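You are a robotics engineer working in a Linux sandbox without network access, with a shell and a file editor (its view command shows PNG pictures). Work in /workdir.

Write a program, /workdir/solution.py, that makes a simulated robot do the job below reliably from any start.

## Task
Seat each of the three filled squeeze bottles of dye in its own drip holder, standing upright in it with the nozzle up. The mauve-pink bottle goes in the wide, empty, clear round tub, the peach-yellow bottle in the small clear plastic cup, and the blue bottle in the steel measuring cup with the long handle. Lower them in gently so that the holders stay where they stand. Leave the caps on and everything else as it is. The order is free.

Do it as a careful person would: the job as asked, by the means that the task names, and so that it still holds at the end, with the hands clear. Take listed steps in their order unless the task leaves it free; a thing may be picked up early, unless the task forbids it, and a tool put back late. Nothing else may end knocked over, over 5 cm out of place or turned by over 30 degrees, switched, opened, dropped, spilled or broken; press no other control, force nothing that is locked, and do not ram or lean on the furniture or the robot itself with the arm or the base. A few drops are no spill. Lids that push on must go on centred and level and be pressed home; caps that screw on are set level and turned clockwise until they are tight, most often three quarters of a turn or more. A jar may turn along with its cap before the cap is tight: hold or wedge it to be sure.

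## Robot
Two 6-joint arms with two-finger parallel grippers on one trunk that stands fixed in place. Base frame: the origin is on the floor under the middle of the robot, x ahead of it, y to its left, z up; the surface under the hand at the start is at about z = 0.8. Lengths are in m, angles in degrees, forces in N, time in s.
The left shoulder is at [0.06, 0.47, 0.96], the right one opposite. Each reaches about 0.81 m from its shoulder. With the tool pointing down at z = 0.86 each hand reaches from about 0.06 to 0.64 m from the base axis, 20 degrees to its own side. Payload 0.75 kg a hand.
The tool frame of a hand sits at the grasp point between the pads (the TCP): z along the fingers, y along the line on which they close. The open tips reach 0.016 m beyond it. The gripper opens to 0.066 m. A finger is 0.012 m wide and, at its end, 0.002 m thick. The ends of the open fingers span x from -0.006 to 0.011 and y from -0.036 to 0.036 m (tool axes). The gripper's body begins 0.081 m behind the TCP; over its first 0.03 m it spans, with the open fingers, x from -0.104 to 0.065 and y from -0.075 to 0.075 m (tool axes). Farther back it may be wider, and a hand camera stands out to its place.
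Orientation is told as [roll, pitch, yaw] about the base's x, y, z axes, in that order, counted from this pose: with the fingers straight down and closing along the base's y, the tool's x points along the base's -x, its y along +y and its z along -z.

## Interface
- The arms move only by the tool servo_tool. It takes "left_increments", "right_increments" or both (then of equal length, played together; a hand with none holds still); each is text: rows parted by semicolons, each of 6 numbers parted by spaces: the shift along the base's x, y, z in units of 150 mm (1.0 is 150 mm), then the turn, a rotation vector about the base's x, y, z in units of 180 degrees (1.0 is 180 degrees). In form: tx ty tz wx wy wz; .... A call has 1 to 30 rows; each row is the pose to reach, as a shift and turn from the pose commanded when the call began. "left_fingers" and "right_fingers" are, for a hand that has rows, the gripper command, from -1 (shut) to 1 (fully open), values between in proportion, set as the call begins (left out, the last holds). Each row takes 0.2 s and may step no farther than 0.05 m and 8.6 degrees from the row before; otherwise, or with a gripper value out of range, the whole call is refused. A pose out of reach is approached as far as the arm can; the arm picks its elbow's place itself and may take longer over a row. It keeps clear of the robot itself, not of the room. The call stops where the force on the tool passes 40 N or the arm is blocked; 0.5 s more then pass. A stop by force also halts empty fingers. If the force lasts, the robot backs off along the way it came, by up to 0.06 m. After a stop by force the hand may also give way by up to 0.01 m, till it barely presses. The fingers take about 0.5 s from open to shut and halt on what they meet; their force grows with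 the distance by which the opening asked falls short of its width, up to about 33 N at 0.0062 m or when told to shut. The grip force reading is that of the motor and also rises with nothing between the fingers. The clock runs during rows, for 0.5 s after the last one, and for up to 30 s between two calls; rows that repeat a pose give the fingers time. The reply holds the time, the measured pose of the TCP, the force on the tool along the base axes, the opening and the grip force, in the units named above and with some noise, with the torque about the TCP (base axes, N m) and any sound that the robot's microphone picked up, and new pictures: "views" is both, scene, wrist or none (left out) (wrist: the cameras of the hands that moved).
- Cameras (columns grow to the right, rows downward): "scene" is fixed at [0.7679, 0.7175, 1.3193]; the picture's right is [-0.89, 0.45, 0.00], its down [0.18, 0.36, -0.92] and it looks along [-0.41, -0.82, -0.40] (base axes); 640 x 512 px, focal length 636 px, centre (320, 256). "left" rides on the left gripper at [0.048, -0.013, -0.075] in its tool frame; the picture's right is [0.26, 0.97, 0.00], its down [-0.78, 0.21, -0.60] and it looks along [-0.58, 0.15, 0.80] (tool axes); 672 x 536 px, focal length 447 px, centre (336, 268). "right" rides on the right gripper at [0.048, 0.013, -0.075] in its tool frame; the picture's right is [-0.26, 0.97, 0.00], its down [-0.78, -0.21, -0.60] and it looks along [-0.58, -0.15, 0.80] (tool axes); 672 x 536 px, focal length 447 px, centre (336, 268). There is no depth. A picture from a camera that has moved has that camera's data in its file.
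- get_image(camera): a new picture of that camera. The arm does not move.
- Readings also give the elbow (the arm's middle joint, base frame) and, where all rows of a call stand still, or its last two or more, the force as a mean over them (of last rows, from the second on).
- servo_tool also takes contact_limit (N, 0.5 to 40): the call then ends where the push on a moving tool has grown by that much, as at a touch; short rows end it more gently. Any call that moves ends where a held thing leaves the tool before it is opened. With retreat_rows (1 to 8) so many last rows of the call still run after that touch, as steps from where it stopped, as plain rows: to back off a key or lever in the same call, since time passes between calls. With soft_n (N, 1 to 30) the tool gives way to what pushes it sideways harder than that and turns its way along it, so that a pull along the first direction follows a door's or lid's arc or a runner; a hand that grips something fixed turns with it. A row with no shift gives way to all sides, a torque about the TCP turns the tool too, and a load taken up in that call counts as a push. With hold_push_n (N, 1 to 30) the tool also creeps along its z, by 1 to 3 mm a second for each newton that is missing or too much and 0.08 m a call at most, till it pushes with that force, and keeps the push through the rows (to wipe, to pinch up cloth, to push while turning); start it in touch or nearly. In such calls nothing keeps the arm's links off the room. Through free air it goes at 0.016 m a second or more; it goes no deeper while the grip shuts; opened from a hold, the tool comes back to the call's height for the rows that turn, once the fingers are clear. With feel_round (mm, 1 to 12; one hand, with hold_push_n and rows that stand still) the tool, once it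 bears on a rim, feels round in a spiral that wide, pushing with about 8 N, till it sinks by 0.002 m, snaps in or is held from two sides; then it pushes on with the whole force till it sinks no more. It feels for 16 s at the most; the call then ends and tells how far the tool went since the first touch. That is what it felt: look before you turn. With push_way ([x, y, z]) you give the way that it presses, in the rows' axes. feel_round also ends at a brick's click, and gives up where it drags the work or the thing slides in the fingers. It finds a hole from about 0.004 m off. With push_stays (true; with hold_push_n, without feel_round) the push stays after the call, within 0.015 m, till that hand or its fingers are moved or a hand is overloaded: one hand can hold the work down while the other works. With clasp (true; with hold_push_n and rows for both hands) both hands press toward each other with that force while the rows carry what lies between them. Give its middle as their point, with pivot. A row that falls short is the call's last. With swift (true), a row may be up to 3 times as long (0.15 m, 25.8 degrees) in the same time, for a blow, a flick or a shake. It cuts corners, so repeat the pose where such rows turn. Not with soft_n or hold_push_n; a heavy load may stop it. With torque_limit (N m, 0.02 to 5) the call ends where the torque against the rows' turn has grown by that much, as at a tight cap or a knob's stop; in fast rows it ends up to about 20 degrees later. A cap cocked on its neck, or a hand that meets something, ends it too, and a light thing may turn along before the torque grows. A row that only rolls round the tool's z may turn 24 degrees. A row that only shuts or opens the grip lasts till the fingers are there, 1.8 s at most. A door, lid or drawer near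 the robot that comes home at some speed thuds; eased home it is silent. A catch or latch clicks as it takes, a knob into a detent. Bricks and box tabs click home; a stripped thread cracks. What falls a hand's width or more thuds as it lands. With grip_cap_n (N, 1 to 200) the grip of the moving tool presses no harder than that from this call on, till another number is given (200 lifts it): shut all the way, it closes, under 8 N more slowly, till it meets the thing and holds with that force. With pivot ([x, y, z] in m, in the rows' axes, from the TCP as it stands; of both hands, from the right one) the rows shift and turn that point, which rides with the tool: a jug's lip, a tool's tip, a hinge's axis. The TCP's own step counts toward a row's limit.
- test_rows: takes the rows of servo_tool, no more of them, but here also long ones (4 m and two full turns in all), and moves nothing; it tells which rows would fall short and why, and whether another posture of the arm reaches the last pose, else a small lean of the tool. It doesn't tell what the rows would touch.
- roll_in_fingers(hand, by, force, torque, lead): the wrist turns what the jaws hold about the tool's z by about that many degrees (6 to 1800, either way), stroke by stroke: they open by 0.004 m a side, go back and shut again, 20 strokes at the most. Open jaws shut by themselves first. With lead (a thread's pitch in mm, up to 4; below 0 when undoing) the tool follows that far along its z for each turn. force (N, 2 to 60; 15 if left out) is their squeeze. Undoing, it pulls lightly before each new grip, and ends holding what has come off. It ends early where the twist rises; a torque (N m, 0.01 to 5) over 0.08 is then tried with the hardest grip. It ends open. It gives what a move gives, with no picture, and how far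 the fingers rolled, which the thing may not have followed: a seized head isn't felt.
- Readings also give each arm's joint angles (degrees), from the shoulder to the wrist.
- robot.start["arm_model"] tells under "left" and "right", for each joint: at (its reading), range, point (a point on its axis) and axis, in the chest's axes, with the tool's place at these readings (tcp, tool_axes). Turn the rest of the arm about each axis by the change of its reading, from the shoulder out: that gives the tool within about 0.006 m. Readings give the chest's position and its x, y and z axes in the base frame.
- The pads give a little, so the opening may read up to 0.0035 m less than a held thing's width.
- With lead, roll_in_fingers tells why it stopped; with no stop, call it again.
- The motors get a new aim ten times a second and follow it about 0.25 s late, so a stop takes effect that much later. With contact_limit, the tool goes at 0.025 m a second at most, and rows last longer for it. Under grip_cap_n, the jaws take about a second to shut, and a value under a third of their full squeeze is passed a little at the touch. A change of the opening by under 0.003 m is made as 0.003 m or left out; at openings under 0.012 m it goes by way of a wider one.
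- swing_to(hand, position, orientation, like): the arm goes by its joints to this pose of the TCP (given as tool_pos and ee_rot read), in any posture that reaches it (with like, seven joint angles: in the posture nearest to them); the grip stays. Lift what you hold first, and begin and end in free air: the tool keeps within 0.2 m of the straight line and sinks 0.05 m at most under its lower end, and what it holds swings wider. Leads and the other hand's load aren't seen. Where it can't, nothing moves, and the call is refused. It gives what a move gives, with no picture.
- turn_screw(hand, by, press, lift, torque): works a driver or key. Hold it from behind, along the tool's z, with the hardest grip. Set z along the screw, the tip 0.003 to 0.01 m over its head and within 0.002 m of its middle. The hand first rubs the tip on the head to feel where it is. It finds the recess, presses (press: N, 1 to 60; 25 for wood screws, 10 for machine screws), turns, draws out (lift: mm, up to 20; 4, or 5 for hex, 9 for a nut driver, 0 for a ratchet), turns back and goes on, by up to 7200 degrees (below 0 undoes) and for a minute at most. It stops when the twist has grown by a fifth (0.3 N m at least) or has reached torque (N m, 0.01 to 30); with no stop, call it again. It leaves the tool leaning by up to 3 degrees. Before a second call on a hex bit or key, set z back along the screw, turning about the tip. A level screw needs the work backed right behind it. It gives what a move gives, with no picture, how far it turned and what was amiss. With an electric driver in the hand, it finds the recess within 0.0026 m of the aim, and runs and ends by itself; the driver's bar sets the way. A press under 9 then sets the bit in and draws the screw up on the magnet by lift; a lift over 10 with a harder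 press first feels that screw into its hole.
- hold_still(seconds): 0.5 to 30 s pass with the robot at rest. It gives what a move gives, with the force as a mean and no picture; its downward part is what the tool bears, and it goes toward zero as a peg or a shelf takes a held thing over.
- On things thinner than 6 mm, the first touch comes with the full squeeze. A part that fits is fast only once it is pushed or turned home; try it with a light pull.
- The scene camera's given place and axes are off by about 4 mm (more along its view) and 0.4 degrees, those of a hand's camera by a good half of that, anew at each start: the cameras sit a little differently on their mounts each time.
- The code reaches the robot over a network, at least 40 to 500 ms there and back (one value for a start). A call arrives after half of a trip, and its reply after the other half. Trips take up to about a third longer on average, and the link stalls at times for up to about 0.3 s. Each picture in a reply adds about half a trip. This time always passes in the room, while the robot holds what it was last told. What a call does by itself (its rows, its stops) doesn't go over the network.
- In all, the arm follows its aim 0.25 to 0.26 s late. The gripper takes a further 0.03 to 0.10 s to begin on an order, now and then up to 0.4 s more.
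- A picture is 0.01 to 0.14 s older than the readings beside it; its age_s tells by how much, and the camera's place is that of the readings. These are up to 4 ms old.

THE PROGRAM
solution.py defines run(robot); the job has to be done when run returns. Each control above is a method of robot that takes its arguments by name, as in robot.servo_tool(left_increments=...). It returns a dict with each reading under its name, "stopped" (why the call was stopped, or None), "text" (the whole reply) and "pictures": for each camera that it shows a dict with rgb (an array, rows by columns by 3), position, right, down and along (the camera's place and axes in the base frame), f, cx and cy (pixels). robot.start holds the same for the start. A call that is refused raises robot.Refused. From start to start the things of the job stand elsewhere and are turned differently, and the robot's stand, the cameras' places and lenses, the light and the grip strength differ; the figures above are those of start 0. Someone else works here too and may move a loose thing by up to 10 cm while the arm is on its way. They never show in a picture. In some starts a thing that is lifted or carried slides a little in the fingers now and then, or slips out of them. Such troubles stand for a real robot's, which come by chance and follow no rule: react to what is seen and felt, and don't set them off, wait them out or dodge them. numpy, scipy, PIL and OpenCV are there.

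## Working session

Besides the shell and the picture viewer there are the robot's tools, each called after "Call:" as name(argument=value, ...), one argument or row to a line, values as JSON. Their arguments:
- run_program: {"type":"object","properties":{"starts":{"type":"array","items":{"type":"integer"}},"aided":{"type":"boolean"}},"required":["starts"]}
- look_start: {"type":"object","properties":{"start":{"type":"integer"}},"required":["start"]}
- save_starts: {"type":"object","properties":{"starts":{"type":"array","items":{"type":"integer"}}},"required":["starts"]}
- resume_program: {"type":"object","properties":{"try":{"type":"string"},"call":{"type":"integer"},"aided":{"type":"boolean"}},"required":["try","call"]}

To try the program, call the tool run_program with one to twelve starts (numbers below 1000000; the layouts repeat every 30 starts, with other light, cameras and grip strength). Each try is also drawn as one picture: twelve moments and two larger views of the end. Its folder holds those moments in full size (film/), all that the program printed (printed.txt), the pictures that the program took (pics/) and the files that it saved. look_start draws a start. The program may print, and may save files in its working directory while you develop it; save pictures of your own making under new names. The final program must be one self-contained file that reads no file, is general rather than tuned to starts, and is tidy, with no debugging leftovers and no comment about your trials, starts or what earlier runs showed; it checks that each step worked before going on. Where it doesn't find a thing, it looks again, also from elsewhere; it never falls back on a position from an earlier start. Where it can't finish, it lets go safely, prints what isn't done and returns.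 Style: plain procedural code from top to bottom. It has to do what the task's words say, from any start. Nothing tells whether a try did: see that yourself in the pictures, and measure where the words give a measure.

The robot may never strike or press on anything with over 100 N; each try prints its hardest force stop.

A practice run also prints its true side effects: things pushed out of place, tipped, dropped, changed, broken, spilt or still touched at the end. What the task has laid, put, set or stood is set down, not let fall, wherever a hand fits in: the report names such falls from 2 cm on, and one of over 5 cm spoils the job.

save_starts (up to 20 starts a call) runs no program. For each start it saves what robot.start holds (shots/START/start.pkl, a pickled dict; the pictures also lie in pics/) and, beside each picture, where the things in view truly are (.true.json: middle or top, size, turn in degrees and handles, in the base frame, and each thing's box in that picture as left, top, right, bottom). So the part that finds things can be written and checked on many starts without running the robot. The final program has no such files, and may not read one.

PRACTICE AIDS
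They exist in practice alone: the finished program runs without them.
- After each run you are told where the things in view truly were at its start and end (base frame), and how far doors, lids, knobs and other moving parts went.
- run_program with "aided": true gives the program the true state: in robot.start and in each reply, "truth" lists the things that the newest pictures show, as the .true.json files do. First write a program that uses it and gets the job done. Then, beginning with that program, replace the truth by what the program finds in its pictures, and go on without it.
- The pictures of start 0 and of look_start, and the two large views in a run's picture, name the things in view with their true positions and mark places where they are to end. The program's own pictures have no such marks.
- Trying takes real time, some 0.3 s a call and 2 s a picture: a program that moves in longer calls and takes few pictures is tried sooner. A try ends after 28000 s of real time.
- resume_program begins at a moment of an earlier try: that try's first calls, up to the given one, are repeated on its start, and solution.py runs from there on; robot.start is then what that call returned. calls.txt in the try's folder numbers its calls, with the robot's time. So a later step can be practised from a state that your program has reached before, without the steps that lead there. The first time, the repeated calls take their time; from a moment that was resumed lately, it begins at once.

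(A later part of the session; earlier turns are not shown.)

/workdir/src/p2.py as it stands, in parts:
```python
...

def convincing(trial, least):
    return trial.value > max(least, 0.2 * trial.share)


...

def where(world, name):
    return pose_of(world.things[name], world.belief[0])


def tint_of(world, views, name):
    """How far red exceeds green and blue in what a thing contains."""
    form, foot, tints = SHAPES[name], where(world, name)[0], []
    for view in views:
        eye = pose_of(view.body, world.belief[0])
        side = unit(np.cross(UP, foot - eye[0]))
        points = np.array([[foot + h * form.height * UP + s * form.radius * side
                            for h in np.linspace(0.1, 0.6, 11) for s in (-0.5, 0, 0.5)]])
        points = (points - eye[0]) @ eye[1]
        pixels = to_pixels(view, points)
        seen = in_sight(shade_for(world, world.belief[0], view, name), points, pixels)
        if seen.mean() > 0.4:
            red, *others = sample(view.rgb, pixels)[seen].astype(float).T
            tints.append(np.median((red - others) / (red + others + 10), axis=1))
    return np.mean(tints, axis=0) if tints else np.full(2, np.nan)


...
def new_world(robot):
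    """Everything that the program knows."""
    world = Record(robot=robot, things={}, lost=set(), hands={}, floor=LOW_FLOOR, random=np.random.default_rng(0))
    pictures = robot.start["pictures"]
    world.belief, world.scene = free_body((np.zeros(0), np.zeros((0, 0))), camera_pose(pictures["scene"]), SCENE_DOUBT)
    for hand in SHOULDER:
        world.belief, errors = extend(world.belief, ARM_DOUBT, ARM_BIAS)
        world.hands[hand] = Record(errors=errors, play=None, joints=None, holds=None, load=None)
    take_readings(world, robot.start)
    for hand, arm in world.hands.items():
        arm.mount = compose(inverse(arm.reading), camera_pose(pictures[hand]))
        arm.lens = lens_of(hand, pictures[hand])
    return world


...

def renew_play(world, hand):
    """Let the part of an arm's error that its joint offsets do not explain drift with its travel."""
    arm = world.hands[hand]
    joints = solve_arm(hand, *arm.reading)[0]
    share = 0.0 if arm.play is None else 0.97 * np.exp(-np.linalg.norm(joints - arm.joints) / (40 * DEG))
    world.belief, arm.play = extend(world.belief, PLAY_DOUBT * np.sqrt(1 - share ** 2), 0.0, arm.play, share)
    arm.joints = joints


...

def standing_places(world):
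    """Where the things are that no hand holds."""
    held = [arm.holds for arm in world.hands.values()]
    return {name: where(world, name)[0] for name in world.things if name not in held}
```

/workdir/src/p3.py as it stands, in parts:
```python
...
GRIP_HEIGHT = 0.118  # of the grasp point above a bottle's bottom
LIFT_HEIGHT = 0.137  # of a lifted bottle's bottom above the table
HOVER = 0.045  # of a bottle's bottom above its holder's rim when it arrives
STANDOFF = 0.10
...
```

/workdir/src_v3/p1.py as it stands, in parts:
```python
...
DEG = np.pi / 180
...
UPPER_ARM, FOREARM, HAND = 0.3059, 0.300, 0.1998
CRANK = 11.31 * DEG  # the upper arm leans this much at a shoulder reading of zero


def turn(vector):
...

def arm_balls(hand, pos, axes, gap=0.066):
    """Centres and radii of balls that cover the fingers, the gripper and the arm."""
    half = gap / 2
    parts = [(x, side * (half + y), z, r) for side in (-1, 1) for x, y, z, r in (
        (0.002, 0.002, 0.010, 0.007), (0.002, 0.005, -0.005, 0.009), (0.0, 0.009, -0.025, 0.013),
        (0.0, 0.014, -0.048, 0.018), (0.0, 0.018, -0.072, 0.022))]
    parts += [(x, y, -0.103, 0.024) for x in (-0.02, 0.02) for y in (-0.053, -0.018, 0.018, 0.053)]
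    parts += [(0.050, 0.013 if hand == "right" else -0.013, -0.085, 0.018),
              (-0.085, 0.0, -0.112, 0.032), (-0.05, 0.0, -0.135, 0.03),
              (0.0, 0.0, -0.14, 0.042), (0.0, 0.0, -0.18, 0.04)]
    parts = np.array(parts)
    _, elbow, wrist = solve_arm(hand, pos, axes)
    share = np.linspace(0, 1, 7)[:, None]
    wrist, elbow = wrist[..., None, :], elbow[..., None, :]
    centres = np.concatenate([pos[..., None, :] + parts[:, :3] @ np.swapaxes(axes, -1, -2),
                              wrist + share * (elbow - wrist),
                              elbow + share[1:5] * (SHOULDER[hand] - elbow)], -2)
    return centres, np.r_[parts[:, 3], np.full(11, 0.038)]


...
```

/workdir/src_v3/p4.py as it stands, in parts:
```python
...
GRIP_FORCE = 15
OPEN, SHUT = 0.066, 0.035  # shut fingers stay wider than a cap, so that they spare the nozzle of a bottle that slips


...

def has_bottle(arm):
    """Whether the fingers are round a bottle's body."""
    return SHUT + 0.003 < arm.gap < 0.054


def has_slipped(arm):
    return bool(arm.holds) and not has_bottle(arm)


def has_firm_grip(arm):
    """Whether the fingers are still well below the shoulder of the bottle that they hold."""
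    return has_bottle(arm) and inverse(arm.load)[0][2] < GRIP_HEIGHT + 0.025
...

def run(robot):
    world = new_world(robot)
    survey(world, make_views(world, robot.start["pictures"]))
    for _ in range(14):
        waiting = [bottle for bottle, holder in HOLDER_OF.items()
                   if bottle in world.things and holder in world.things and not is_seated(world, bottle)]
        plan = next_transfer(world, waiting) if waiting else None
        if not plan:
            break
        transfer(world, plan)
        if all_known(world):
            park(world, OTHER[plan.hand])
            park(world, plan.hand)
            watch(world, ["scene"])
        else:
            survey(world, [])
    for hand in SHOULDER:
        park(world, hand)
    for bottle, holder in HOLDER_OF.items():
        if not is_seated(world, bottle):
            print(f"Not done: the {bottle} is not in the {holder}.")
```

```bash
cd /workdir && python3 - <<'E'
def sub(p,old,new):
    s=open(p).read(); assert s.count(old)==1,(p,old,s.count(old)); open(p,'w').write(s.replace(old,new))
sub('src/p4.py','''OPEN, SHUT = 0.066, 0.035  # shut fingers stay wider than a cap, so that they spare the nozzle of a bottle that slips
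''','')
sub('src/p1.py','''CRANK = 11.31 * DEG  # the upper arm leans this much at a shoulder reading of zero
''','''CRANK = 11.31 * DEG  # the upper arm leans this much at a shoulder reading of zero
OPEN, SHUT = 0.066, 0.035  # shut fingers stay wider than a cap, so that they spare the nozzle of a bottle that slips
''')
sub('src/p1.py','gap=0.066','gap=OPEN')
sub('src/p4.py','''def has_bottle(arm):
    """Whether the fingers are round a bottle's body."""
    return SHUT + 0.003 < arm.gap < 0.054


def has_slipped(arm):
    return bool(arm.holds) and not has_bottle(arm)


''','')
sub('src/p2.py','''def renew_play(world, hand):''','''def has_bottle(arm):
    """Whether the fingers are round a bottle's body."""
    return SHUT + 0.003 < arm.gap < 0.054


def has_slipped(arm):
    """Whether the bottle that a hand is taken to hold has left its fingers."""
    return arm.holds is not None and not has_bottle(arm)


def renew_play(world, hand):''')
sub('src/p2.py','''


def standing_places(world):
    """Where the things are that no hand holds."""
    held = [arm.holds for arm in world.hands.values()]
    return {name: where(world, name)[0] for name in world.things if name not in held}
''','\n')
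sub('src/p2.py','''def tint_of(world''','''def standing_places(world):
    """Where the things are that no hand holds."""
    held = [arm.holds for arm in world.hands.values()]
    return {name: where(world, name)[0] for name in world.things if name not in held}


def tint_of(world''')
sub('src/p2.py','''    """Everything that the program knows."""
''','''    """Everything that the program knows.

    A hand `holds` a bottle by name; `grip` is that bottle's pose in the hand as it
    was taken, and `load` as it was last seen.  `errors`, `play` and `slide` are
    slots of the belief.
    """
''')
sub('src/p2.py','''Record(errors=errors, play=None, joints=None, holds=None, load=None)''','''Record(errors=errors, play=None, joints=None, holds=None, grip=None, load=None, slide=None)''')
sub('src/p2.py','''def convincing(trial, least):
''','''def convincing(trial, least):
    """Whether a match is good enough to place a thing anew."""
''')
sub('src/p2.py','''def where(world, name):
''','''def where(world, name):
    """A thing's pose, with its position at the middle of its bottom."""
''')
sub('src/p4.py','''def run(robot):
''','''def run(robot):
    """Survey the table, then transfer bottles until each is seen to stand in its holder."""
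''')
sub('src/p3.py','''LIFT_HEIGHT = 0.137  # of a lifted bottle's bottom above the table
''','''LIFT_HEIGHT = 0.137  # of a lifted bottle's bottom above the table: it clears every rim even if it slides
''')
E
./build.sh; awk 'length>120' solution.py; python3 -m pyflakes solution.py 2>&1 | head; python3 - <<'E'
import ast,re
src=open('/workdir/solution.py').read(); t=ast.parse(src)
names=[n.name for n in t.body if isinstance(n,ast.FunctionDef)]
for n in t.body:
    if isinstance(n,ast.Assign): names+=[x.id for tg in n.targets for x in ast.walk(tg) if isinstance(x,ast.Name)]
    if isinstance(n,(ast.Import,ast.ImportFrom)): names+=[a.asname or a.name for a in n.names]
used={x.id for x in ast.walk(t) if isinstance(x,ast.Name) and isinstance(x.ctx,ast.Load)}
print('unused',[n for n in names if n not in used])
for f in [n for n in ast.walk(t) if isinstance(n,ast.FunctionDef)]:
    loads={x.id for x in ast.walk(f) if isinstance(x,ast.Name) and isinstance(x.ctx,ast.Load)}
    st={x.id for x in ast.walk(f) if isinstance(x,ast.Name) and isinstance(x.ctx,ast.Store)}|{a.arg for a in f.args.args}
    if st-loads-{'_'}: print(f.name,st-loads-{'_'})
E
grep -nE "truth|open\(|pickle|imwrite|print\(" solution.py; grep -n "#" solution.py | cut -c1-150
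```

```text
1348 dev/core.py
python3.13: No module named pyflakes
unused ['run']
1348:            print(f"Not done: the {bottle} is not in the {holder}.")
29:# ---------------------------------------------------------------- the arms
33:CRANK = 11.31 * DEG  # the upper arm leans this much at a shoulder reading of zero
34:OPEN, SHUT = 0.066, 0.035  # shut fingers stay wider than a cap, so that they spare the nozzle of a bottle that slips
137:# ---------------------------------------------------------------- the filter
138:#
139:# A belief is a pair (mean, covariance) of all unknown errors.  A body is a
140:# nominal pose plus the linear map from some of those errors to its twist.
149:# Of a bottle in the fingers, in its own axes with y across the jaws: at first, from look to look, and after a slide.
197:# ---------------------------------------------------------------- outlines in pictures
199:EDGE, LINE, RED = 0, 1, 2  # what an outline point shows
200:WALL, RING, UNDERSIDE, TOPSIDE, SPOT = range(5)  # how it lies on the thing
201:CHANCE = 0.25  # a response that speaks neither for a match nor against it
254:# What the open fingers cover in the left hand's picture; the right one is its mirror image.
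370:# ---------------------------------------------------------------- fitting and finding
372:MATCH = 0.08  # least evidence per share in sight that counts as a match
558:# ---------------------------------------------------------------- readings and views
706:# ---------------------------------------------------------------- planning
708:GRIP_HEIGHT = 0.118  # of the grasp point above a bottle's bottom
709:LIFT_HEIGHT = 0.137  # of a lifted bottle's bottom above the table: it clears every rim even if it slides
710:HOVER = 0.045  # of a bottle's bottom above its holder's rim when it arrives
712:PITCHES = np.arange(45, 19, -5) * DEG  # any steeper, and the nozzle would meet the gripper's body
713:LOW_FLOOR, HIGH_FLOOR = TABLE + 0.075, TABLE + 0.21  # over unlisted things, and over bottles not yet found
719:JOINT_WEIGHT = np.array([0.5, 0.5, 4.0, 0.5, 0.5, 0.5])  # on a stretched elbow, friction reads as a large force
721:LEEWAY = 1.15  # strain allowed once a bottle is held, since no grip turns out quite as planned
956:# ---------------------------------------------------------------- moving
958:FAST, CAREFUL, SLOW = 0.028, 0.018, 0.008  # most that a hand moves in one row
1030:# ---------------------------------------------------------------- the survey
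1032:# Stations of a hand: bearing inward from its shoulder, distance, height, pitch, and heading from that bearing.
1108:# ---------------------------------------------------------------- taking and seating a bottle
```

Call:
run_program(
  starts=[132,133],
  aided=false,
)

```text
start 132: the program ran to its end; ended at 460 s after 283 calls; force stops 0; side effects: none; picture: runs/017_start132/film.png
truly, at the start (base frame, m): yellow dye bottle middle [0.439, -0.286, 0.885], turned -131.0 degrees; clear mixing cup middle [0.674, -0.32, 0.84], turned 83.0 degrees; fuchsia dye bottle middle [0.483, 0.11, 0.885], turned 136.0 degrees; clean dye tub middle [0.66, 0.141, 0.846], turned -106.0 degrees; turquoise dye bottle middle [0.56, -0.058, 0.885], turned -7.0 degrees; measuring cup middle [0.764, -0.154, 0.826], turned 5.0 degrees; red nozzle tip middle [0.439, -0.286, 1.003], turned -131.0 degrees; nozzle cap middle [0.439, -0.286, 0.982], turned -131.0 degrees; red nozzle tip middle [0.483, 0.11, 1.003], turned 136.0 degrees; nozzle cap middle [0.483, 0.11, 0.982], turned 136.0 degrees; red nozzle tip middle [0.56, -0.058, 1.003], turned -7.0 degrees; nozzle cap middle [0.56, -0.058, 0.982], turned -7.0 degrees; round dye tub middle [0.496, -0.501, 0.846], turned -80.0 degrees
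truly, at the end (base frame, m): yellow dye bottle middle [0.675, -0.321, 0.889], turned -101.0 degrees; clear mixing cup middle [0.674, -0.321, 0.84], turned 83.0 degrees; fuchsia dye bottle middle [0.661, 0.139, 0.889], turned 179.0 degrees; clean dye tub middle [0.66, 0.14, 0.846], turned -106.0 degrees; turquoise dye bottle middle [0.723, -0.157, 0.889], turned 2.0 degrees; measuring cup middle [0.764, -0.154, 0.826], turned 5.0 degrees; round dye tub middle [0.496, -0.501, 0.846], turned -80.0 degrees; pink cloth bundle middle [0.496, -0.502, 0.834]; red nozzle tip middle [0.675, -0.321, 1.007], turned -101.0 degrees; nozzle cap middle [0.675, -0.321, 0.986], turned -101.0 degrees

start 133: the program ran to its end; ended at 373 s after 215 calls; force stops 0; side effects: none; picture: runs/017_start133/film.png
truly, at the start (base frame, m): yellow dye bottle middle [0.284, -0.196, 0.885], turned 24.0 degrees; clear mixing cup middle [0.498, -0.202, 0.84], turned 7.0 degrees; fuchsia dye bottle middle [0.386, 0.246, 0.885], turned 58.0 degrees; clean dye tub middle [0.574, 0.112, 0.846], turned -90.0 degrees; turquoise dye bottle middle [0.288, 0.115, 0.885], turned 43.0 degrees; measuring cup middle [0.426, -0.064, 0.826], turned 33.0 degrees; red nozzle tip middle [0.288, 0.115, 1.003], turned 43.0 degrees; red nozzle tip middle [0.284, -0.196, 1.003], turned 24.0 degrees; nozzle cap middle [0.288, 0.115, 0.982], turned 43.0 degrees; nozzle cap middle [0.284, -0.196, 0.982], turned 24.0 degrees; red nozzle tip middle [0.386, 0.246, 1.003], turned 58.0 degrees; nozzle cap middle [0.386, 0.246, 0.982], turned 58.0 degrees; round dye tub middle [0.396, -0.401, 0.846], turned -80.0 degrees; pink cloth bundle middle [0.396, -0.402, 0.834]
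truly, at the end (base frame, m): yellow dye bottle middle [0.499, -0.199, 0.889], turned 85.0 degrees; clear mixing cup middle [0.499, -0.2, 0.84], turned 7.0 degrees; fuchsia dye bottle middle [0.576, 0.111, 0.889], turned 142.0 degrees; clean dye tub middle [0.574, 0.112, 0.846], turned -90.0 degrees; turquoise dye bottle middle [0.391, -0.086, 0.889], turned 14.0 degrees; measuring cup middle [0.426, -0.064, 0.826], turned 33.0 degrees; red nozzle tip middle [0.499, -0.199, 1.007], turned 85.0 degrees; round dye tub middle [0.396, -0.401, 0.846], turned -80.0 degrees; pink cloth bundle middle [0.396, -0.402, 0.834]; nozzle cap middle [0.499, -0.199, 0.986], turned 85.0 degrees; red nozzle tip middle [0.391, -0.086, 1.007], turned 14.0 degrees; nozzle cap middle [0.391, -0.086, 0.986], turned 14.0 degrees; square dye tub middle [0.581, -0.404, 0.838], turned -86.0 degrees; red cloth bundle middle [0.581, -0.404, 0.827]; red nozzle tip middle [0.576, 0.111, 1.006], turned 142.0 degrees
```

```bash
cd /workdir && cp solution.py dev/final_candidate.py; ls runs/017_start132; cat runs/017_start132/printed.txt; head -5 runs/017_start132/calls.txt | cut -c1-220; grep -n -i -E "fingers|stop|left the" runs/017_start132/calls.txt | cut -c1-60,200-330 | head -30
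```

```text
calls.txt
film
film.png
pics
printed.txt
solution.py
1 5.5 s servo_tool
2 9.2 s servo_tool
3 13.9 s servo_tool
4 15.2 s hold_still
5 15.4 s get_image
```

Call:
run_program(
  starts=[20,21,22,23,24,25,26,27,28,29],
  aided=false,
)

```text
start 20: the program ran to its end; ended at 333 s after 216 calls; force stops 0; side effects: none; picture: runs/018_start20/film.png
truly, at the start (base frame, m): yellow dye bottle middle [0.347, -0.186, 0.885], turned 32.0 degrees; clear mixing cup middle [0.601, -0.252, 0.84], turned 116.0 degrees; fuchsia dye bottle middle [0.346, 0.254, 0.885], turned 63.0 degrees; clean dye tub middle [0.511, 0.241, 0.846], turned 30.0 degrees; turquoise dye bottle middle [0.358, 0.094, 0.885], turned 13.0 degrees; measuring cup middle [0.572, -0.075, 0.826], turned -68.0 degrees; red nozzle tip middle [0.358, 0.094, 1.003], turned 13.0 degrees; nozzle cap middle [0.358, 0.094, 0.982], turned 13.0 degrees; red nozzle tip middle [0.347, -0.186, 1.003], turned 32.0 degrees; red nozzle tip middle [0.346, 0.254, 1.003], turned 63.0 degrees; nozzle cap middle [0.346, 0.254, 0.982], turned 63.0 degrees; nozzle cap middle [0.347, -0.186, 0.982], turned 32.0 degrees
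truly, at the end (base frame, m): yellow dye bottle middle [0.603, -0.252, 0.889], turned 35.0 degrees; clear mixing cup middle [0.602, -0.252, 0.84], turned 116.0 degrees; fuchsia dye bottle middle [0.492, 0.166, 0.889], turned -14.0 degrees; clean dye tub middle [0.49, 0.168, 0.846], turned 34.0 degrees; turquoise dye bottle middle [0.558, -0.035, 0.889], turned 3.0 degrees; measuring cup middle [0.572, -0.075, 0.826], turned -68.0 degrees; round dye tub middle [0.396, -0.451, 0.846], turned -80.0 degrees; red nozzle tip middle [0.492, 0.166, 1.006], turned -14.0 degrees; pink cloth bundle middle [0.396, -0.452, 0.834]; nozzle cap middle [0.492, 0.166, 0.985], turned -14.0 degrees; red nozzle tip middle [0.603, -0.252, 1.007], turned 35.0 degrees; nozzle cap middle [0.603, -0.252, 0.986], turned 35.0 degrees; square dye tub middle [0.581, -0.454, 0.838], turned -86.0 degrees

start 21: the program ran to its end; ended at 379 s after 248 calls; force stops 0; side effects: none; picture: runs/018_start21/film.png
truly, at the start (base frame, m): yellow dye bottle middle [0.4, -0.247, 0.885], turned 6.0 degrees; clear mixing cup middle [0.519, -0.255, 0.84], turned 3.0 degrees; fuchsia dye bottle middle [0.271, 0.286, 0.885], turned -128.0 degrees; clean dye tub middle [0.513, 0.246, 0.846], turned 47.0 degrees; turquoise dye bottle middle [0.361, 0.159, 0.885], turned 170.0 degrees; measuring cup middle [0.559, -0.11, 0.826], turned -74.0 degrees; red nozzle tip middle [0.361, 0.159, 1.003], turned 170.0 degrees; nozzle cap middle [0.361, 0.159, 0.982], turned 170.0 degrees; red nozzle tip middle [0.271, 0.286, 1.003], turned -128.0 degrees; nozzle cap middle [0.271, 0.286, 0.982], turned -128.0 degrees; red nozzle tip middle [0.4, -0.247, 1.003], turned 6.0 degrees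; nozzle cap middle [0.4, -0.247, 0.982], turned 6.0 degrees
truly, at the end (base frame, m): yellow dye bottle middle [0.52, -0.255, 0.889], turned 23.0 degrees; clear mixing cup middle [0.52, -0.255, 0.84], turned 3.0 degrees; fuchsia dye bottle middle [0.514, 0.245, 0.889], turned -85.0 degrees; clean dye tub middle [0.513, 0.246, 0.846], turned 47.0 degrees; turquoise dye bottle middle [0.549, -0.069, 0.889], turned 117.0 degrees; measuring cup middle [0.559, -0.11, 0.826], turned -74.0 degrees; red nozzle tip middle [0.514, 0.245, 1.006], turned -85.0 degrees; red nozzle tip middle [0.52, -0.255, 1.007], turned 23.0 degrees; nozzle cap middle [0.514, 0.245, 0.985], turned -85.0 degrees; nozzle cap middle [0.52, -0.255, 0.986], turned 23.0 degrees; round dye tub middle [0.396, -0.451, 0.846], turned -80.0 degrees; pink cloth bundle middle [0.396, -0.452, 0.834]

start 22: the program ran to its end; ended at 553 s after 337 calls; force stops 0; side effects: none; picture: runs/018_start22/film.png
truly, at the start (base frame, m): yellow dye bottle middle [0.424, -0.328, 0.885], turned 92.0 degrees; clear mixing cup middle [0.602, -0.138, 0.84], turned 107.0 degrees; fuchsia dye bottle middle [0.351, 0.338, 0.885], turned 108.0 degrees; clean dye tub middle [0.546, 0.085, 0.846], turned 72.0 degrees; turquoise dye bottle middle [0.308, 0.092, 0.885], turned 111.0 degrees; measuring cup middle [0.471, -0.131, 0.826], turned 101.0 degrees; red nozzle tip middle [0.308, 0.092, 1.003], turned 111.0 degrees; nozzle cap middle [0.308, 0.092, 0.982], turned 111.0 degrees; red nozzle tip middle [0.424, -0.328, 1.003], turned 92.0 degrees; nozzle cap middle [0.424, -0.328, 0.982], turned 92.0 degrees; red nozzle tip middle [0.351, 0.338, 1.003], turned 108.0 degrees; nozzle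 cap middle [0.351, 0.338, 0.982], turned 108.0 degrees; round dye tub middle [0.396, -0.451, 0.846], turned -80.0 degrees; pink cloth bundle middle [0.396, -0.452, 0.834]
truly, at the end (base frame, m): yellow dye bottle middle [0.602, -0.139, 0.889], turned 78.0 degrees; clear mixing cup middle [0.603, -0.139, 0.84], turned 107.0 degrees; fuchsia dye bottle middle [0.547, 0.083, 0.889], turned 39.0 degrees; clean dye tub middle [0.546, 0.085, 0.846], turned 72.0 degrees; turquoise dye bottle middle [0.48, -0.17, 0.889], turned 84.0 degrees; measuring cup middle [0.471, -0.13, 0.826], turned 101.0 degrees; red nozzle tip middle [0.48, -0.17, 1.007], turned 84.0 degrees; round dye tub middle [0.396, -0.451, 0.846], turned -80.0 degrees; pink cloth bundle middle [0.396, -0.452, 0.834]; nozzle cap middle [0.48, -0.17, 0.986], turned 84.0 degrees

start 23: the program ran to its end; ended at 350 s after 222 calls; force stops 0; side effects: none; picture: runs/018_start23/film.png
truly, at the start (base frame, m): yellow dye bottle middle [0.485, -0.255, 0.885], turned -74.0 degrees; clear mixing cup middle [0.579, -0.207, 0.84], turned 176.0 degrees; fuchsia dye bottle middle [0.38, 0.273, 0.885], turned 153.0 degrees; clean dye tub middle [0.63, 0.199, 0.846], turned -84.0 degrees; turquoise dye bottle middle [0.327, 0.15, 0.885], turned 111.0 degrees; measuring cup middle [0.522, 0.015, 0.826], turned -94.0 degrees; red nozzle tip middle [0.327, 0.15, 1.003], turned 111.0 degrees; nozzle cap middle [0.327, 0.15, 0.982], turned 111.0 degrees; red nozzle tip middle [0.38, 0.273, 1.003], turned 153.0 degrees; nozzle cap middle [0.38, 0.273, 0.982], turned 153.0 degrees; round dye tub middle [0.446, -0.401, 0.846], turned -80.0 degrees; pink cloth bundle middle [0.446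, -0.402, 0.834]; teaspoon middle [0.66, -0.66, 0.807], turned -5.0 degrees
truly, at the end (base frame, m): yellow dye bottle middle [0.58, -0.206, 0.889], turned -10.0 degrees; clear mixing cup middle [0.579, -0.206, 0.84], turned 176.0 degrees; fuchsia dye bottle middle [0.632, 0.198, 0.889], turned -166.0 degrees; clean dye tub middle [0.63, 0.199, 0.846], turned -84.0 degrees; turquoise dye bottle middle [0.526, 0.058, 0.889], turned 100.0 degrees; measuring cup middle [0.522, 0.015, 0.826], turned -94.0 degrees; round dye tub middle [0.446, -0.401, 0.846], turned -80.0 degrees; pink cloth bundle middle [0.446, -0.402, 0.834]; red nozzle tip middle [0.58, -0.206, 1.007], turned -10.0 degrees; nozzle cap middle [0.58, -0.206, 0.986], turned -10.0 degrees; red nozzle tip middle [0.632, 0.198, 1.006], turned -166.0 degrees

start 24: the program ran to its end; ended at 300 s after 213 calls; force stops 0; side effects: none; picture: runs/018_start24/film.png
truly, at the start (base frame, m): yellow dye bottle middle [0.414, -0.236, 0.885], turned -23.0 degrees; clear mixing cup middle [0.626, -0.304, 0.84], turned -169.0 degrees; fuchsia dye bottle middle [0.39, 0.133, 0.885], turned -24.0 degrees; clean dye tub middle [0.635, 0.194, 0.846], turned -166.0 degrees; turquoise dye bottle middle [0.38, -0.093, 0.885], turned 119.0 degrees; measuring cup middle [0.55, -0.087, 0.826], turned -101.0 degrees; red nozzle tip middle [0.39, 0.133, 1.003], turned -24.0 degrees; red nozzle tip middle [0.38, -0.093, 1.003], turned 119.0 degrees; nozzle cap middle [0.39, 0.133, 0.982], turned -24.0 degrees; red nozzle tip middle [0.414, -0.236, 1.003], turned -23.0 degrees; nozzle cap middle [0.38, -0.093, 0.982], turned 119.0 degrees; nozzle cap middle [0.414, -0.236, 0.982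], turned -23.0 degrees
truly, at the end (base frame, m): yellow dye bottle middle [0.627, -0.305, 0.889], turned -64.0 degrees; clear mixing cup middle [0.627, -0.305, 0.84], turned -169.0 degrees; fuchsia dye bottle middle [0.634, 0.191, 0.889], turned -30.0 degrees; clean dye tub middle [0.635, 0.194, 0.846], turned -166.0 degrees; turquoise dye bottle middle [0.56, -0.047, 0.889], turned 80.0 degrees; measuring cup middle [0.55, -0.087, 0.826], turned -101.0 degrees; red nozzle tip middle [0.627, -0.305, 1.007], turned -64.0 degrees; round dye tub middle [0.496, -0.501, 0.846], turned -80.0 degrees; nozzle cap middle [0.627, -0.305, 0.986], turned -64.0 degrees; pink cloth bundle middle [0.496, -0.502, 0.834]; red nozzle tip middle [0.634, 0.191, 1.006], turned -30.0 degrees; nozzle cap middle [0.634, 0.191, 0.985], turned -30.0 degrees

start 25: the program ran to its end; ended at 314 s after 216 calls; force stops 0; side effects: none; picture: runs/018_start25/film.png
truly, at the start (base frame, m): yellow dye bottle middle [0.499, -0.264, 0.885], turned -46.0 degrees; clear mixing cup middle [0.672, -0.222, 0.84], turned 9.0 degrees; fuchsia dye bottle middle [0.469, 0.346, 0.885], turned -60.0 degrees; clean dye tub middle [0.626, 0.264, 0.846], turned -74.0 degrees; turquoise dye bottle middle [0.43, 0.061, 0.885], turned -24.0 degrees; measuring cup middle [0.648, 0.023, 0.826], turned -105.0 degrees; red nozzle tip middle [0.43, 0.061, 1.003], turned -24.0 degrees; nozzle cap middle [0.43, 0.061, 0.982], turned -24.0 degrees; nozzle cap middle [0.469, 0.346, 0.982], turned -60.0 degrees; round dye tub middle [0.496, -0.401, 0.846], turned -80.0 degrees; pink cloth bundle middle [0.496, -0.402, 0.834]
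truly, at the end (base frame, m): yellow dye bottle middle [0.673, -0.22, 0.889], turned 6.0 degrees; clear mixing cup middle [0.672, -0.22, 0.84], turned 8.0 degrees; fuchsia dye bottle middle [0.628, 0.261, 0.889], turned -55.0 degrees; clean dye tub middle [0.626, 0.264, 0.846], turned -74.0 degrees; turquoise dye bottle middle [0.661, 0.062, 0.889], turned -49.0 degrees; measuring cup middle [0.648, 0.023, 0.826], turned -105.0 degrees; round dye tub middle [0.496, -0.401, 0.846], turned -80.0 degrees; pink cloth bundle middle [0.496, -0.402, 0.834]; red nozzle tip middle [0.628, 0.261, 1.006], turned -55.0 degrees; nozzle cap middle [0.628, 0.261, 0.985], turned -55.0 degrees; red nozzle tip middle [0.673, -0.22, 1.007], turned 6.0 degrees

start 26: the program ran to its end; ended at 387 s after 222 calls; force stops 0; side effects: none; picture: runs/018_start26/film.png
truly, at the start (base frame, m): yellow dye bottle middle [0.45, -0.305, 0.885], turned 173.0 degrees; clear mixing cup middle [0.623, -0.259, 0.84], turned -11.0 degrees; fuchsia dye bottle middle [0.394, 0.104, 0.885], turned -86.0 degrees; clean dye tub middle [0.654, 0.284, 0.846], turned -50.0 degrees; turquoise dye bottle middle [0.475, -0.108, 0.885], turned 156.0 degrees; measuring cup middle [0.612, 0.032, 0.826], turned -87.0 degrees; red nozzle tip middle [0.394, 0.104, 1.003], turned -86.0 degrees; nozzle cap middle [0.394, 0.104, 0.982], turned -86.0 degrees; red nozzle tip middle [0.475, -0.108, 1.003], turned 156.0 degrees; red nozzle tip middle [0.45, -0.305, 1.003], turned 173.0 degrees; nozzle cap middle [0.475, -0.108, 0.982], turned 156.0 degrees; nozzle cap middle [0.45, -0.305, 0.982], turned 173.0 degrees; round dye tub middle [0.496, -0.451, 0.846], turned -80.0 degrees
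truly, at the end (base frame, m): yellow dye bottle middle [0.624, -0.258, 0.889], turned -168.0 degrees; clear mixing cup middle [0.623, -0.258, 0.84], turned -11.0 degrees; fuchsia dye bottle middle [0.654, 0.282, 0.889], turned -24.0 degrees; clean dye tub middle [0.654, 0.284, 0.846], turned -50.0 degrees; turquoise dye bottle middle [0.611, 0.075, 0.889], turned -170.0 degrees; measuring cup middle [0.612, 0.032, 0.826], turned -87.0 degrees; round dye tub middle [0.496, -0.451, 0.846], turned -80.0 degrees; pink cloth bundle middle [0.496, -0.452, 0.834]; red nozzle tip middle [0.624, -0.258, 1.007], turned -168.0 degrees; red nozzle tip middle [0.654, 0.282, 1.006], turned -24.0 degrees; nozzle cap middle [0.624, -0.258, 0.986], turned -168.0 degrees; nozzle cap middle [0.654, 0.282, 0.985], turned -24.0 degrees

start 27: the program ran to its end; ended at 303 s after 216 calls; force stops 0; side effects: none; picture: runs/018_start27/film.png
truly, at the start (base frame, m): yellow dye bottle middle [0.366, -0.249, 0.885], turned -17.0 degrees; clear mixing cup middle [0.589, -0.176, 0.84], turned -75.0 degrees; fuchsia dye bottle middle [0.326, 0.088, 0.885], turned 180.0 degrees; clean dye tub middle [0.471, 0.21, 0.846], turned 82.0 degrees; turquoise dye bottle middle [0.386, 0.006, 0.885], turned -22.0 degrees; measuring cup middle [0.557, -0.008, 0.826], turned 124.0 degrees; red nozzle tip middle [0.326, 0.088, 1.003], turned 180.0 degrees; red nozzle tip middle [0.366, -0.249, 1.003], turned -17.0 degrees; nozzle cap middle [0.326, 0.088, 0.982], turned 180.0 degrees; nozzle cap middle [0.366, -0.249, 0.982], turned -17.0 degrees; red nozzle tip middle [0.386, 0.006, 1.003], turned -22.0 degrees; nozzle cap middle [0.386, 0.006, 0.982], turned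 -22.0 degrees; round dye tub middle [0.396, -0.501, 0.846], turned -80.0 degrees; pink cloth bundle middle [0.396, -0.502, 0.834]
truly, at the end (base frame, m): yellow dye bottle middle [0.592, -0.176, 0.889], turned -52.0 degrees; clear mixing cup middle [0.591, -0.175, 0.84], turned -76.0 degrees; fuchsia dye bottle middle [0.471, 0.21, 0.889], turned -168.0 degrees; clean dye tub middle [0.471, 0.21, 0.846], turned 82.0 degrees; turquoise dye bottle middle [0.583, -0.043, 0.889], turned -19.0 degrees; measuring cup middle [0.557, -0.008, 0.826], turned 124.0 degrees; red nozzle tip middle [0.471, 0.21, 1.006], turned -168.0 degrees; nozzle cap middle [0.471, 0.21, 0.985], turned -168.0 degrees; round dye tub middle [0.396, -0.501, 0.846], turned -80.0 degrees; pink cloth bundle middle [0.396, -0.502, 0.834]; red nozzle tip middle [0.592, -0.176, 1.007], turned -52.0 degrees; nozzle cap middle [0.592, -0.176, 0.986], turned -52.0 degrees

start 28: the program ran to its end; ended at 394 s after 217 calls; force stops 0; side effects: none; picture: runs/018_start28/film.png
truly, at the start (base frame, m): yellow dye bottle middle [0.451, -0.06, 0.885], turned 26.0 degrees; clear mixing cup middle [0.593, -0.249, 0.84], turned -154.0 degrees; fuchsia dye bottle middle [0.481, 0.139, 0.885], turned 73.0 degrees; clean dye tub middle [0.605, 0.226, 0.846], turned -3.0 degrees; turquoise dye bottle middle [0.402, 0.167, 0.885], turned 154.0 degrees; measuring cup middle [0.603, -0.033, 0.826], turned 130.0 degrees; red nozzle tip middle [0.402, 0.167, 1.003], turned 154.0 degrees; nozzle cap middle [0.402, 0.167, 0.982], turned 154.0 degrees; red nozzle tip middle [0.451, -0.06, 1.003], turned 26.0 degrees; nozzle cap middle [0.451, -0.06, 0.982], turned 26.0 degrees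; red nozzle tip middle [0.481, 0.139, 1.003], turned 73.0 degrees; nozzle cap middle [0.481, 0.139, 0.982], turned 73.0 degrees; round dye tub middle [0.446, -0.401, 0.846], turned -80.0 degrees; pink cloth bundle middle [0.446, -0.402, 0.834]
truly, at the end (base frame, m): yellow dye bottle middle [0.594, -0.248, 0.889], turned 1.0 degrees; clear mixing cup middle [0.594, -0.248, 0.84], turned -154.0 degrees; fuchsia dye bottle middle [0.606, 0.223, 0.889], turned 72.0 degrees; clean dye tub middle [0.605, 0.226, 0.846], turned -3.0 degrees; turquoise dye bottle middle [0.632, -0.064, 0.889], turned 122.0 degrees; measuring cup middle [0.603, -0.033, 0.826], turned 130.0 degrees; round dye tub middle [0.446, -0.401, 0.846], turned -80.0 degrees; pink cloth bundle middle [0.446, -0.402, 0.834]; red nozzle tip middle [0.594, -0.248, 1.007], turned 1.0 degrees; nozzle cap middle [0.594, -0.248, 0.986], turned 1.0 degrees; red nozzle tip middle [0.606, 0.223, 1.006], turned 72.0 degrees; nozzle cap middle [0.606, 0.223, 0.985], turned 72.0 degrees

start 29: the program ran to its end; ended at 331 s after 211 calls; force stops 0; side effects: none; picture: runs/018_start29/film.png
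truly, at the start (base frame, m): yellow dye bottle middle [0.492, -0.106, 0.885], turned -132.0 degrees; clear mixing cup middle [0.4, -0.094, 0.84], turned 89.0 degrees; fuchsia dye bottle middle [0.286, 0.317, 0.885], turned 142.0 degrees; clean dye tub middle [0.524, 0.299, 0.846], turned -32.0 degrees; turquoise dye bottle middle [0.308, -0.066, 0.885], turned 28.0 degrees; measuring cup middle [0.439, 0.055, 0.826], turned 162.0 degrees; red nozzle tip middle [0.286, 0.317, 1.003], turned 142.0 degrees; nozzle cap middle [0.286, 0.317, 0.982], turned 142.0 degrees; red nozzle tip middle [0.308, -0.066, 1.003], turned 28.0 degrees; nozzle cap middle [0.308, -0.066, 0.982], turned 28.0 degrees; round dye tub middle [0.396, -0.401, 0.846], turned -80.0 degrees; pink cloth bundle middle [0.396, -0.402, 0.834]; teaspoon middle [0.61, -0.66, 0.807], turned -5.0 degrees; red nozzle tip middle [0.492, -0.106, 1.003], turned -132.0 degrees; nozzle cap middle [0.492, -0.106, 0.982], turned -132.0 degrees; spoon middle [0.635, -0.725, 0.809], turned 3.0 degrees
truly, at the end (base frame, m): yellow dye bottle middle [0.401, -0.095, 0.889], turned -124.0 degrees; clear mixing cup middle [0.401, -0.096, 0.84], turned 89.0 degrees; fuchsia dye bottle middle [0.526, 0.297, 0.889], turned 126.0 degrees; clean dye tub middle [0.524, 0.299, 0.846], turned -32.0 degrees; turquoise dye bottle middle [0.482, 0.043, 0.889], turned 48.0 degrees; measuring cup middle [0.439, 0.055, 0.826], turned 162.0 degrees; red nozzle tip middle [0.526, 0.297, 1.006], turned 126.0 degrees; nozzle cap middle [0.526, 0.297, 0.985], turned 126.0 degrees; round dye tub middle [0.396, -0.401, 0.846], turned -80.0 degrees; pink cloth bundle middle [0.396, -0.402, 0.834]; red nozzle tip middle [0.401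, -0.095, 1.007], turned -124.0 degrees; nozzle cap middle [0.401, -0.095, 0.986], turned -124.0 degrees
```

View /workdir/runs/018_start20/film.png

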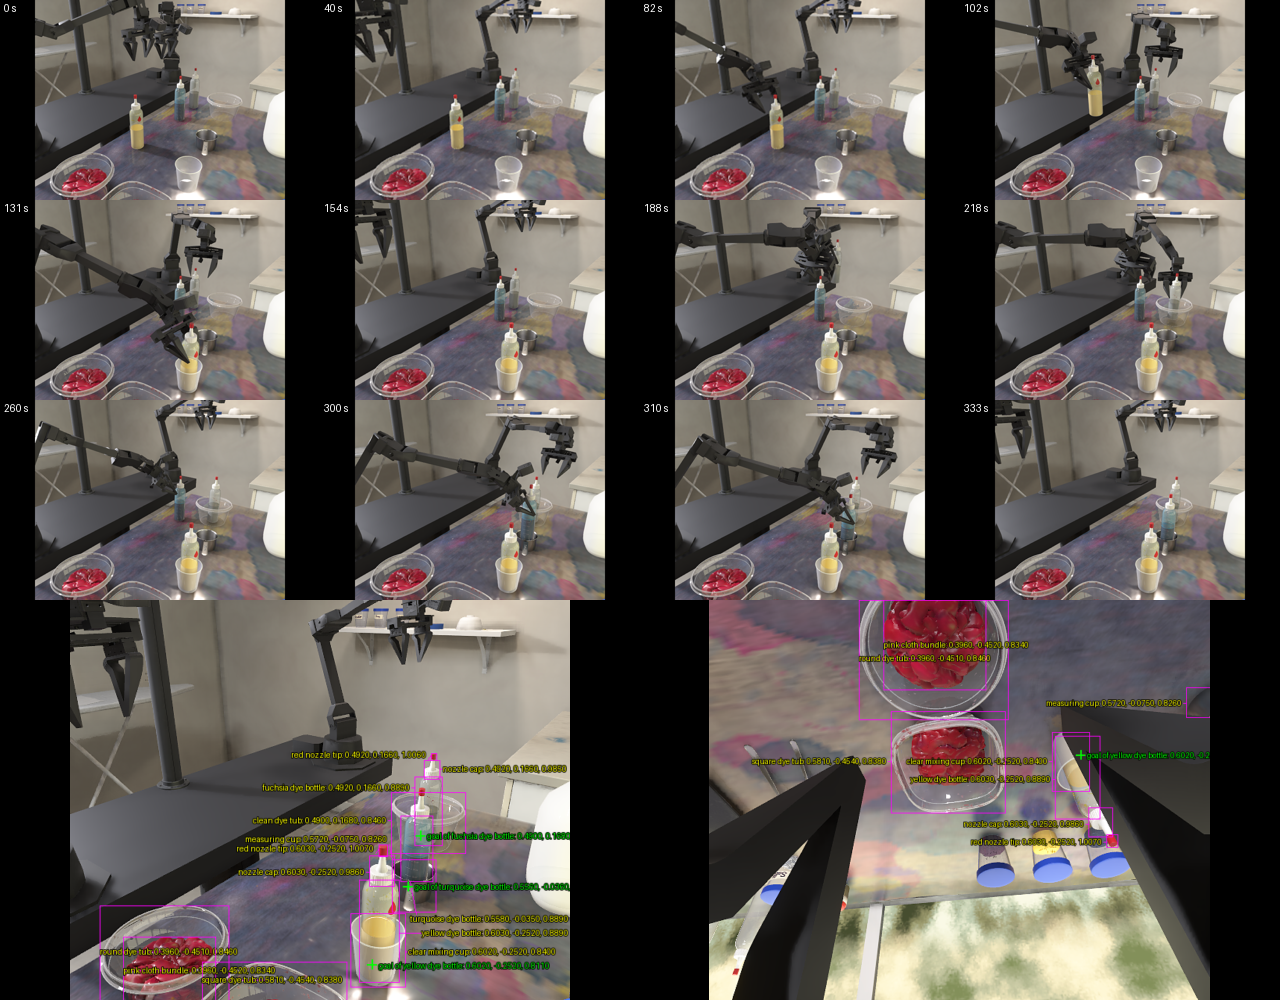

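View /workdir/runs/018_start22/film.png

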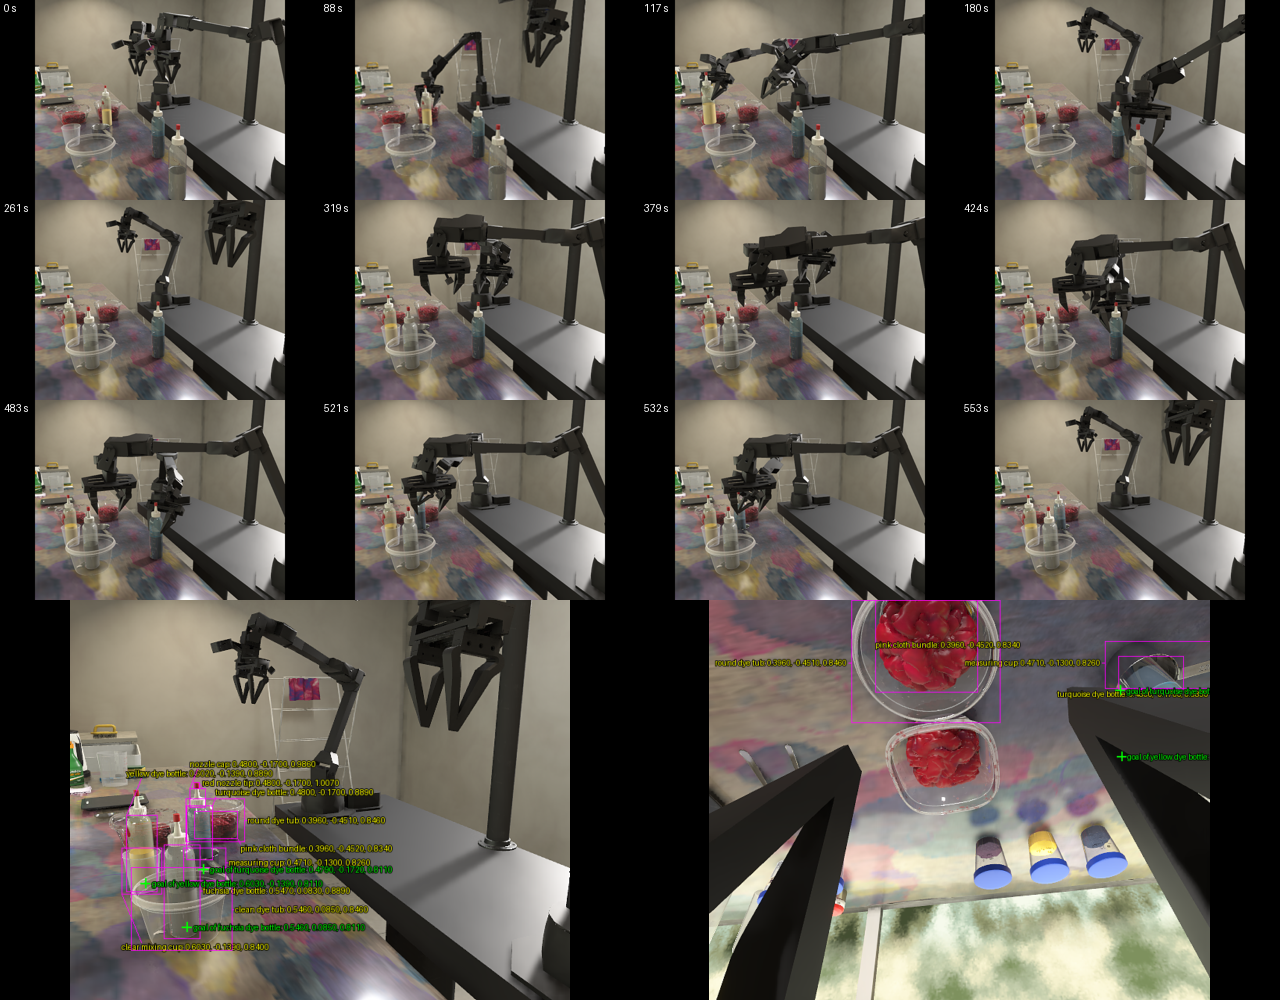

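```bash
cd /workdir && wc -c runs/018_*/printed.txt; ls runs/018_start22/pics | head -12; cat runs/018_start22/pics/$(ls runs/018_start22/pics | grep json | sed -n 20p); for s in 20 21 22; do echo; echo $s; awk '{printf "%s", ($4=="servo_tool"?"m":($4=="hold_still"?" "$1"H":"i"))}' runs/018_start$s/calls.txt; done; grep -hv -E "^[0-9]+ [0-9.]+ s (servo_tool|hold_still|get_image)$" runs/018_*/calls.txt | head
```

```text
0 runs/018_start20/printed.txt
0 runs/018_start21/printed.txt
0 runs/018_start22/printed.txt
0 runs/018_start23/printed.txt
0 runs/018_start24/printed.txt
0 runs/018_start25/printed.txt
0 runs/018_start26/printed.txt
0 runs/018_start27/printed.txt
0 runs/018_start28/printed.txt
0 runs/018_start29/printed.txt
0 total
000_left.json
000_left.png
000_right.json
000_right.png
000_scene.json
000_scene.png
007_left.json
007_left.png
011_left.json
011_left.png
014_left.json
014_left.png
{"position": [0.6127, 0.8456, 1.208], "right": [-0.925, 0.3799, 0.0], "down": [0.089, 0.2168, -0.9722], "along": [-0.3693, -0.8993, -0.2343], "f": 598.5, "cx": 320.0, "cy": 256.0, "age_s": 0.049}
20
mmm 4Him 7Him 10Him 13Him 16Him 19Hi 21Him 24Hiimm 29Hiimmmm 36Hiimm 41Hiim 45Hiimmm 51Hiimmm 57Hiimmmm 64Hiimmm 70Hiimmm 76Hiiimmm 83Him 86Hiimm 91Hiimmmm 98Hii 101Hiimm 106Hiimm 111Hiimmmmm 119Hiimmm 125Hiimmmmmm 134Hiimmm 140Hiimmm 146Hiiimm 152Himm 156Hiimm 161Hiimmmmm 169Hiimm 174Hiimm 179Hiimmm 185Hiimmm 191Hiimm 196Hiimmm 202Hiimmm 208Hiiimmm 215Hi
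21
mmm 4Him 7Him 10Him 13Him 16Him 19Hi 21Him 24Hiimm 29Hiimmmmm 37Hiimm 42Hiim 46Hiimmm 52Hiimmm 58Hiimmmm 65Hiimmm 71Hiimmm 77Hiiimm 83Himm 87Hiimm 92Hiimmmm 99Hiim 103Hiimmm 109Hiiimmmm 117Him 120Hiimm 125Hiimmmmm 133Hiim 137Hiim 141Hiimmm 147Hiimmm 153Hiimmmm 160Hiimmm 166Hiimmm 172Hiiimmmm 180Him 183Hiimm 188Hiimmmmm 196Hiimm 201Hiim 205Hiimmm 211Hiimmm 217Hiimmm 223Hiim 227Hiimmm 233Hiimmm 239Hiiimmmm 247Hi
22
mmm 4Him 7Him 10Him 13Him 16Him 19Hi 21Him 24Hiimm 29Hiimmmmm 37Hiimm 42Hiim 46Hiimmm 52Hiimmmmmm 61Hiimmmmmmmm 72Hiimmm 78Hiimmm 84Hiiimmm 91Him 94Hiimm 99Hiimmmmm 107Hiimm 112Hiimm 117Hiimmm 123Hiimmm 129Hiimmmm 136Hiimmm 142Hiimmm 148Hiiimmm 155Him 158Hiimm 163Hiimmmmm 171Hiimm 176Hiimmmmmmmm 187Hiimmm 193Hiiimmm 200Him 203Hiimm 208Hiimmmmm 216Hiim 220Hiimmm 226Hiiimmm 233Himm 237Hiimm 242Hiimmmm 249Hiim 253Hiimmm 259Hiiimmmm 267Him 270Hiimm 275Hiimmmm 282Hiimm 287Hii 290Hiim 294Hiim 298Hiimmmmmm 307Hiimmm 313Hiimm 318Hiimmm 324Hiimmm 330Hiiimm 336Hi
```

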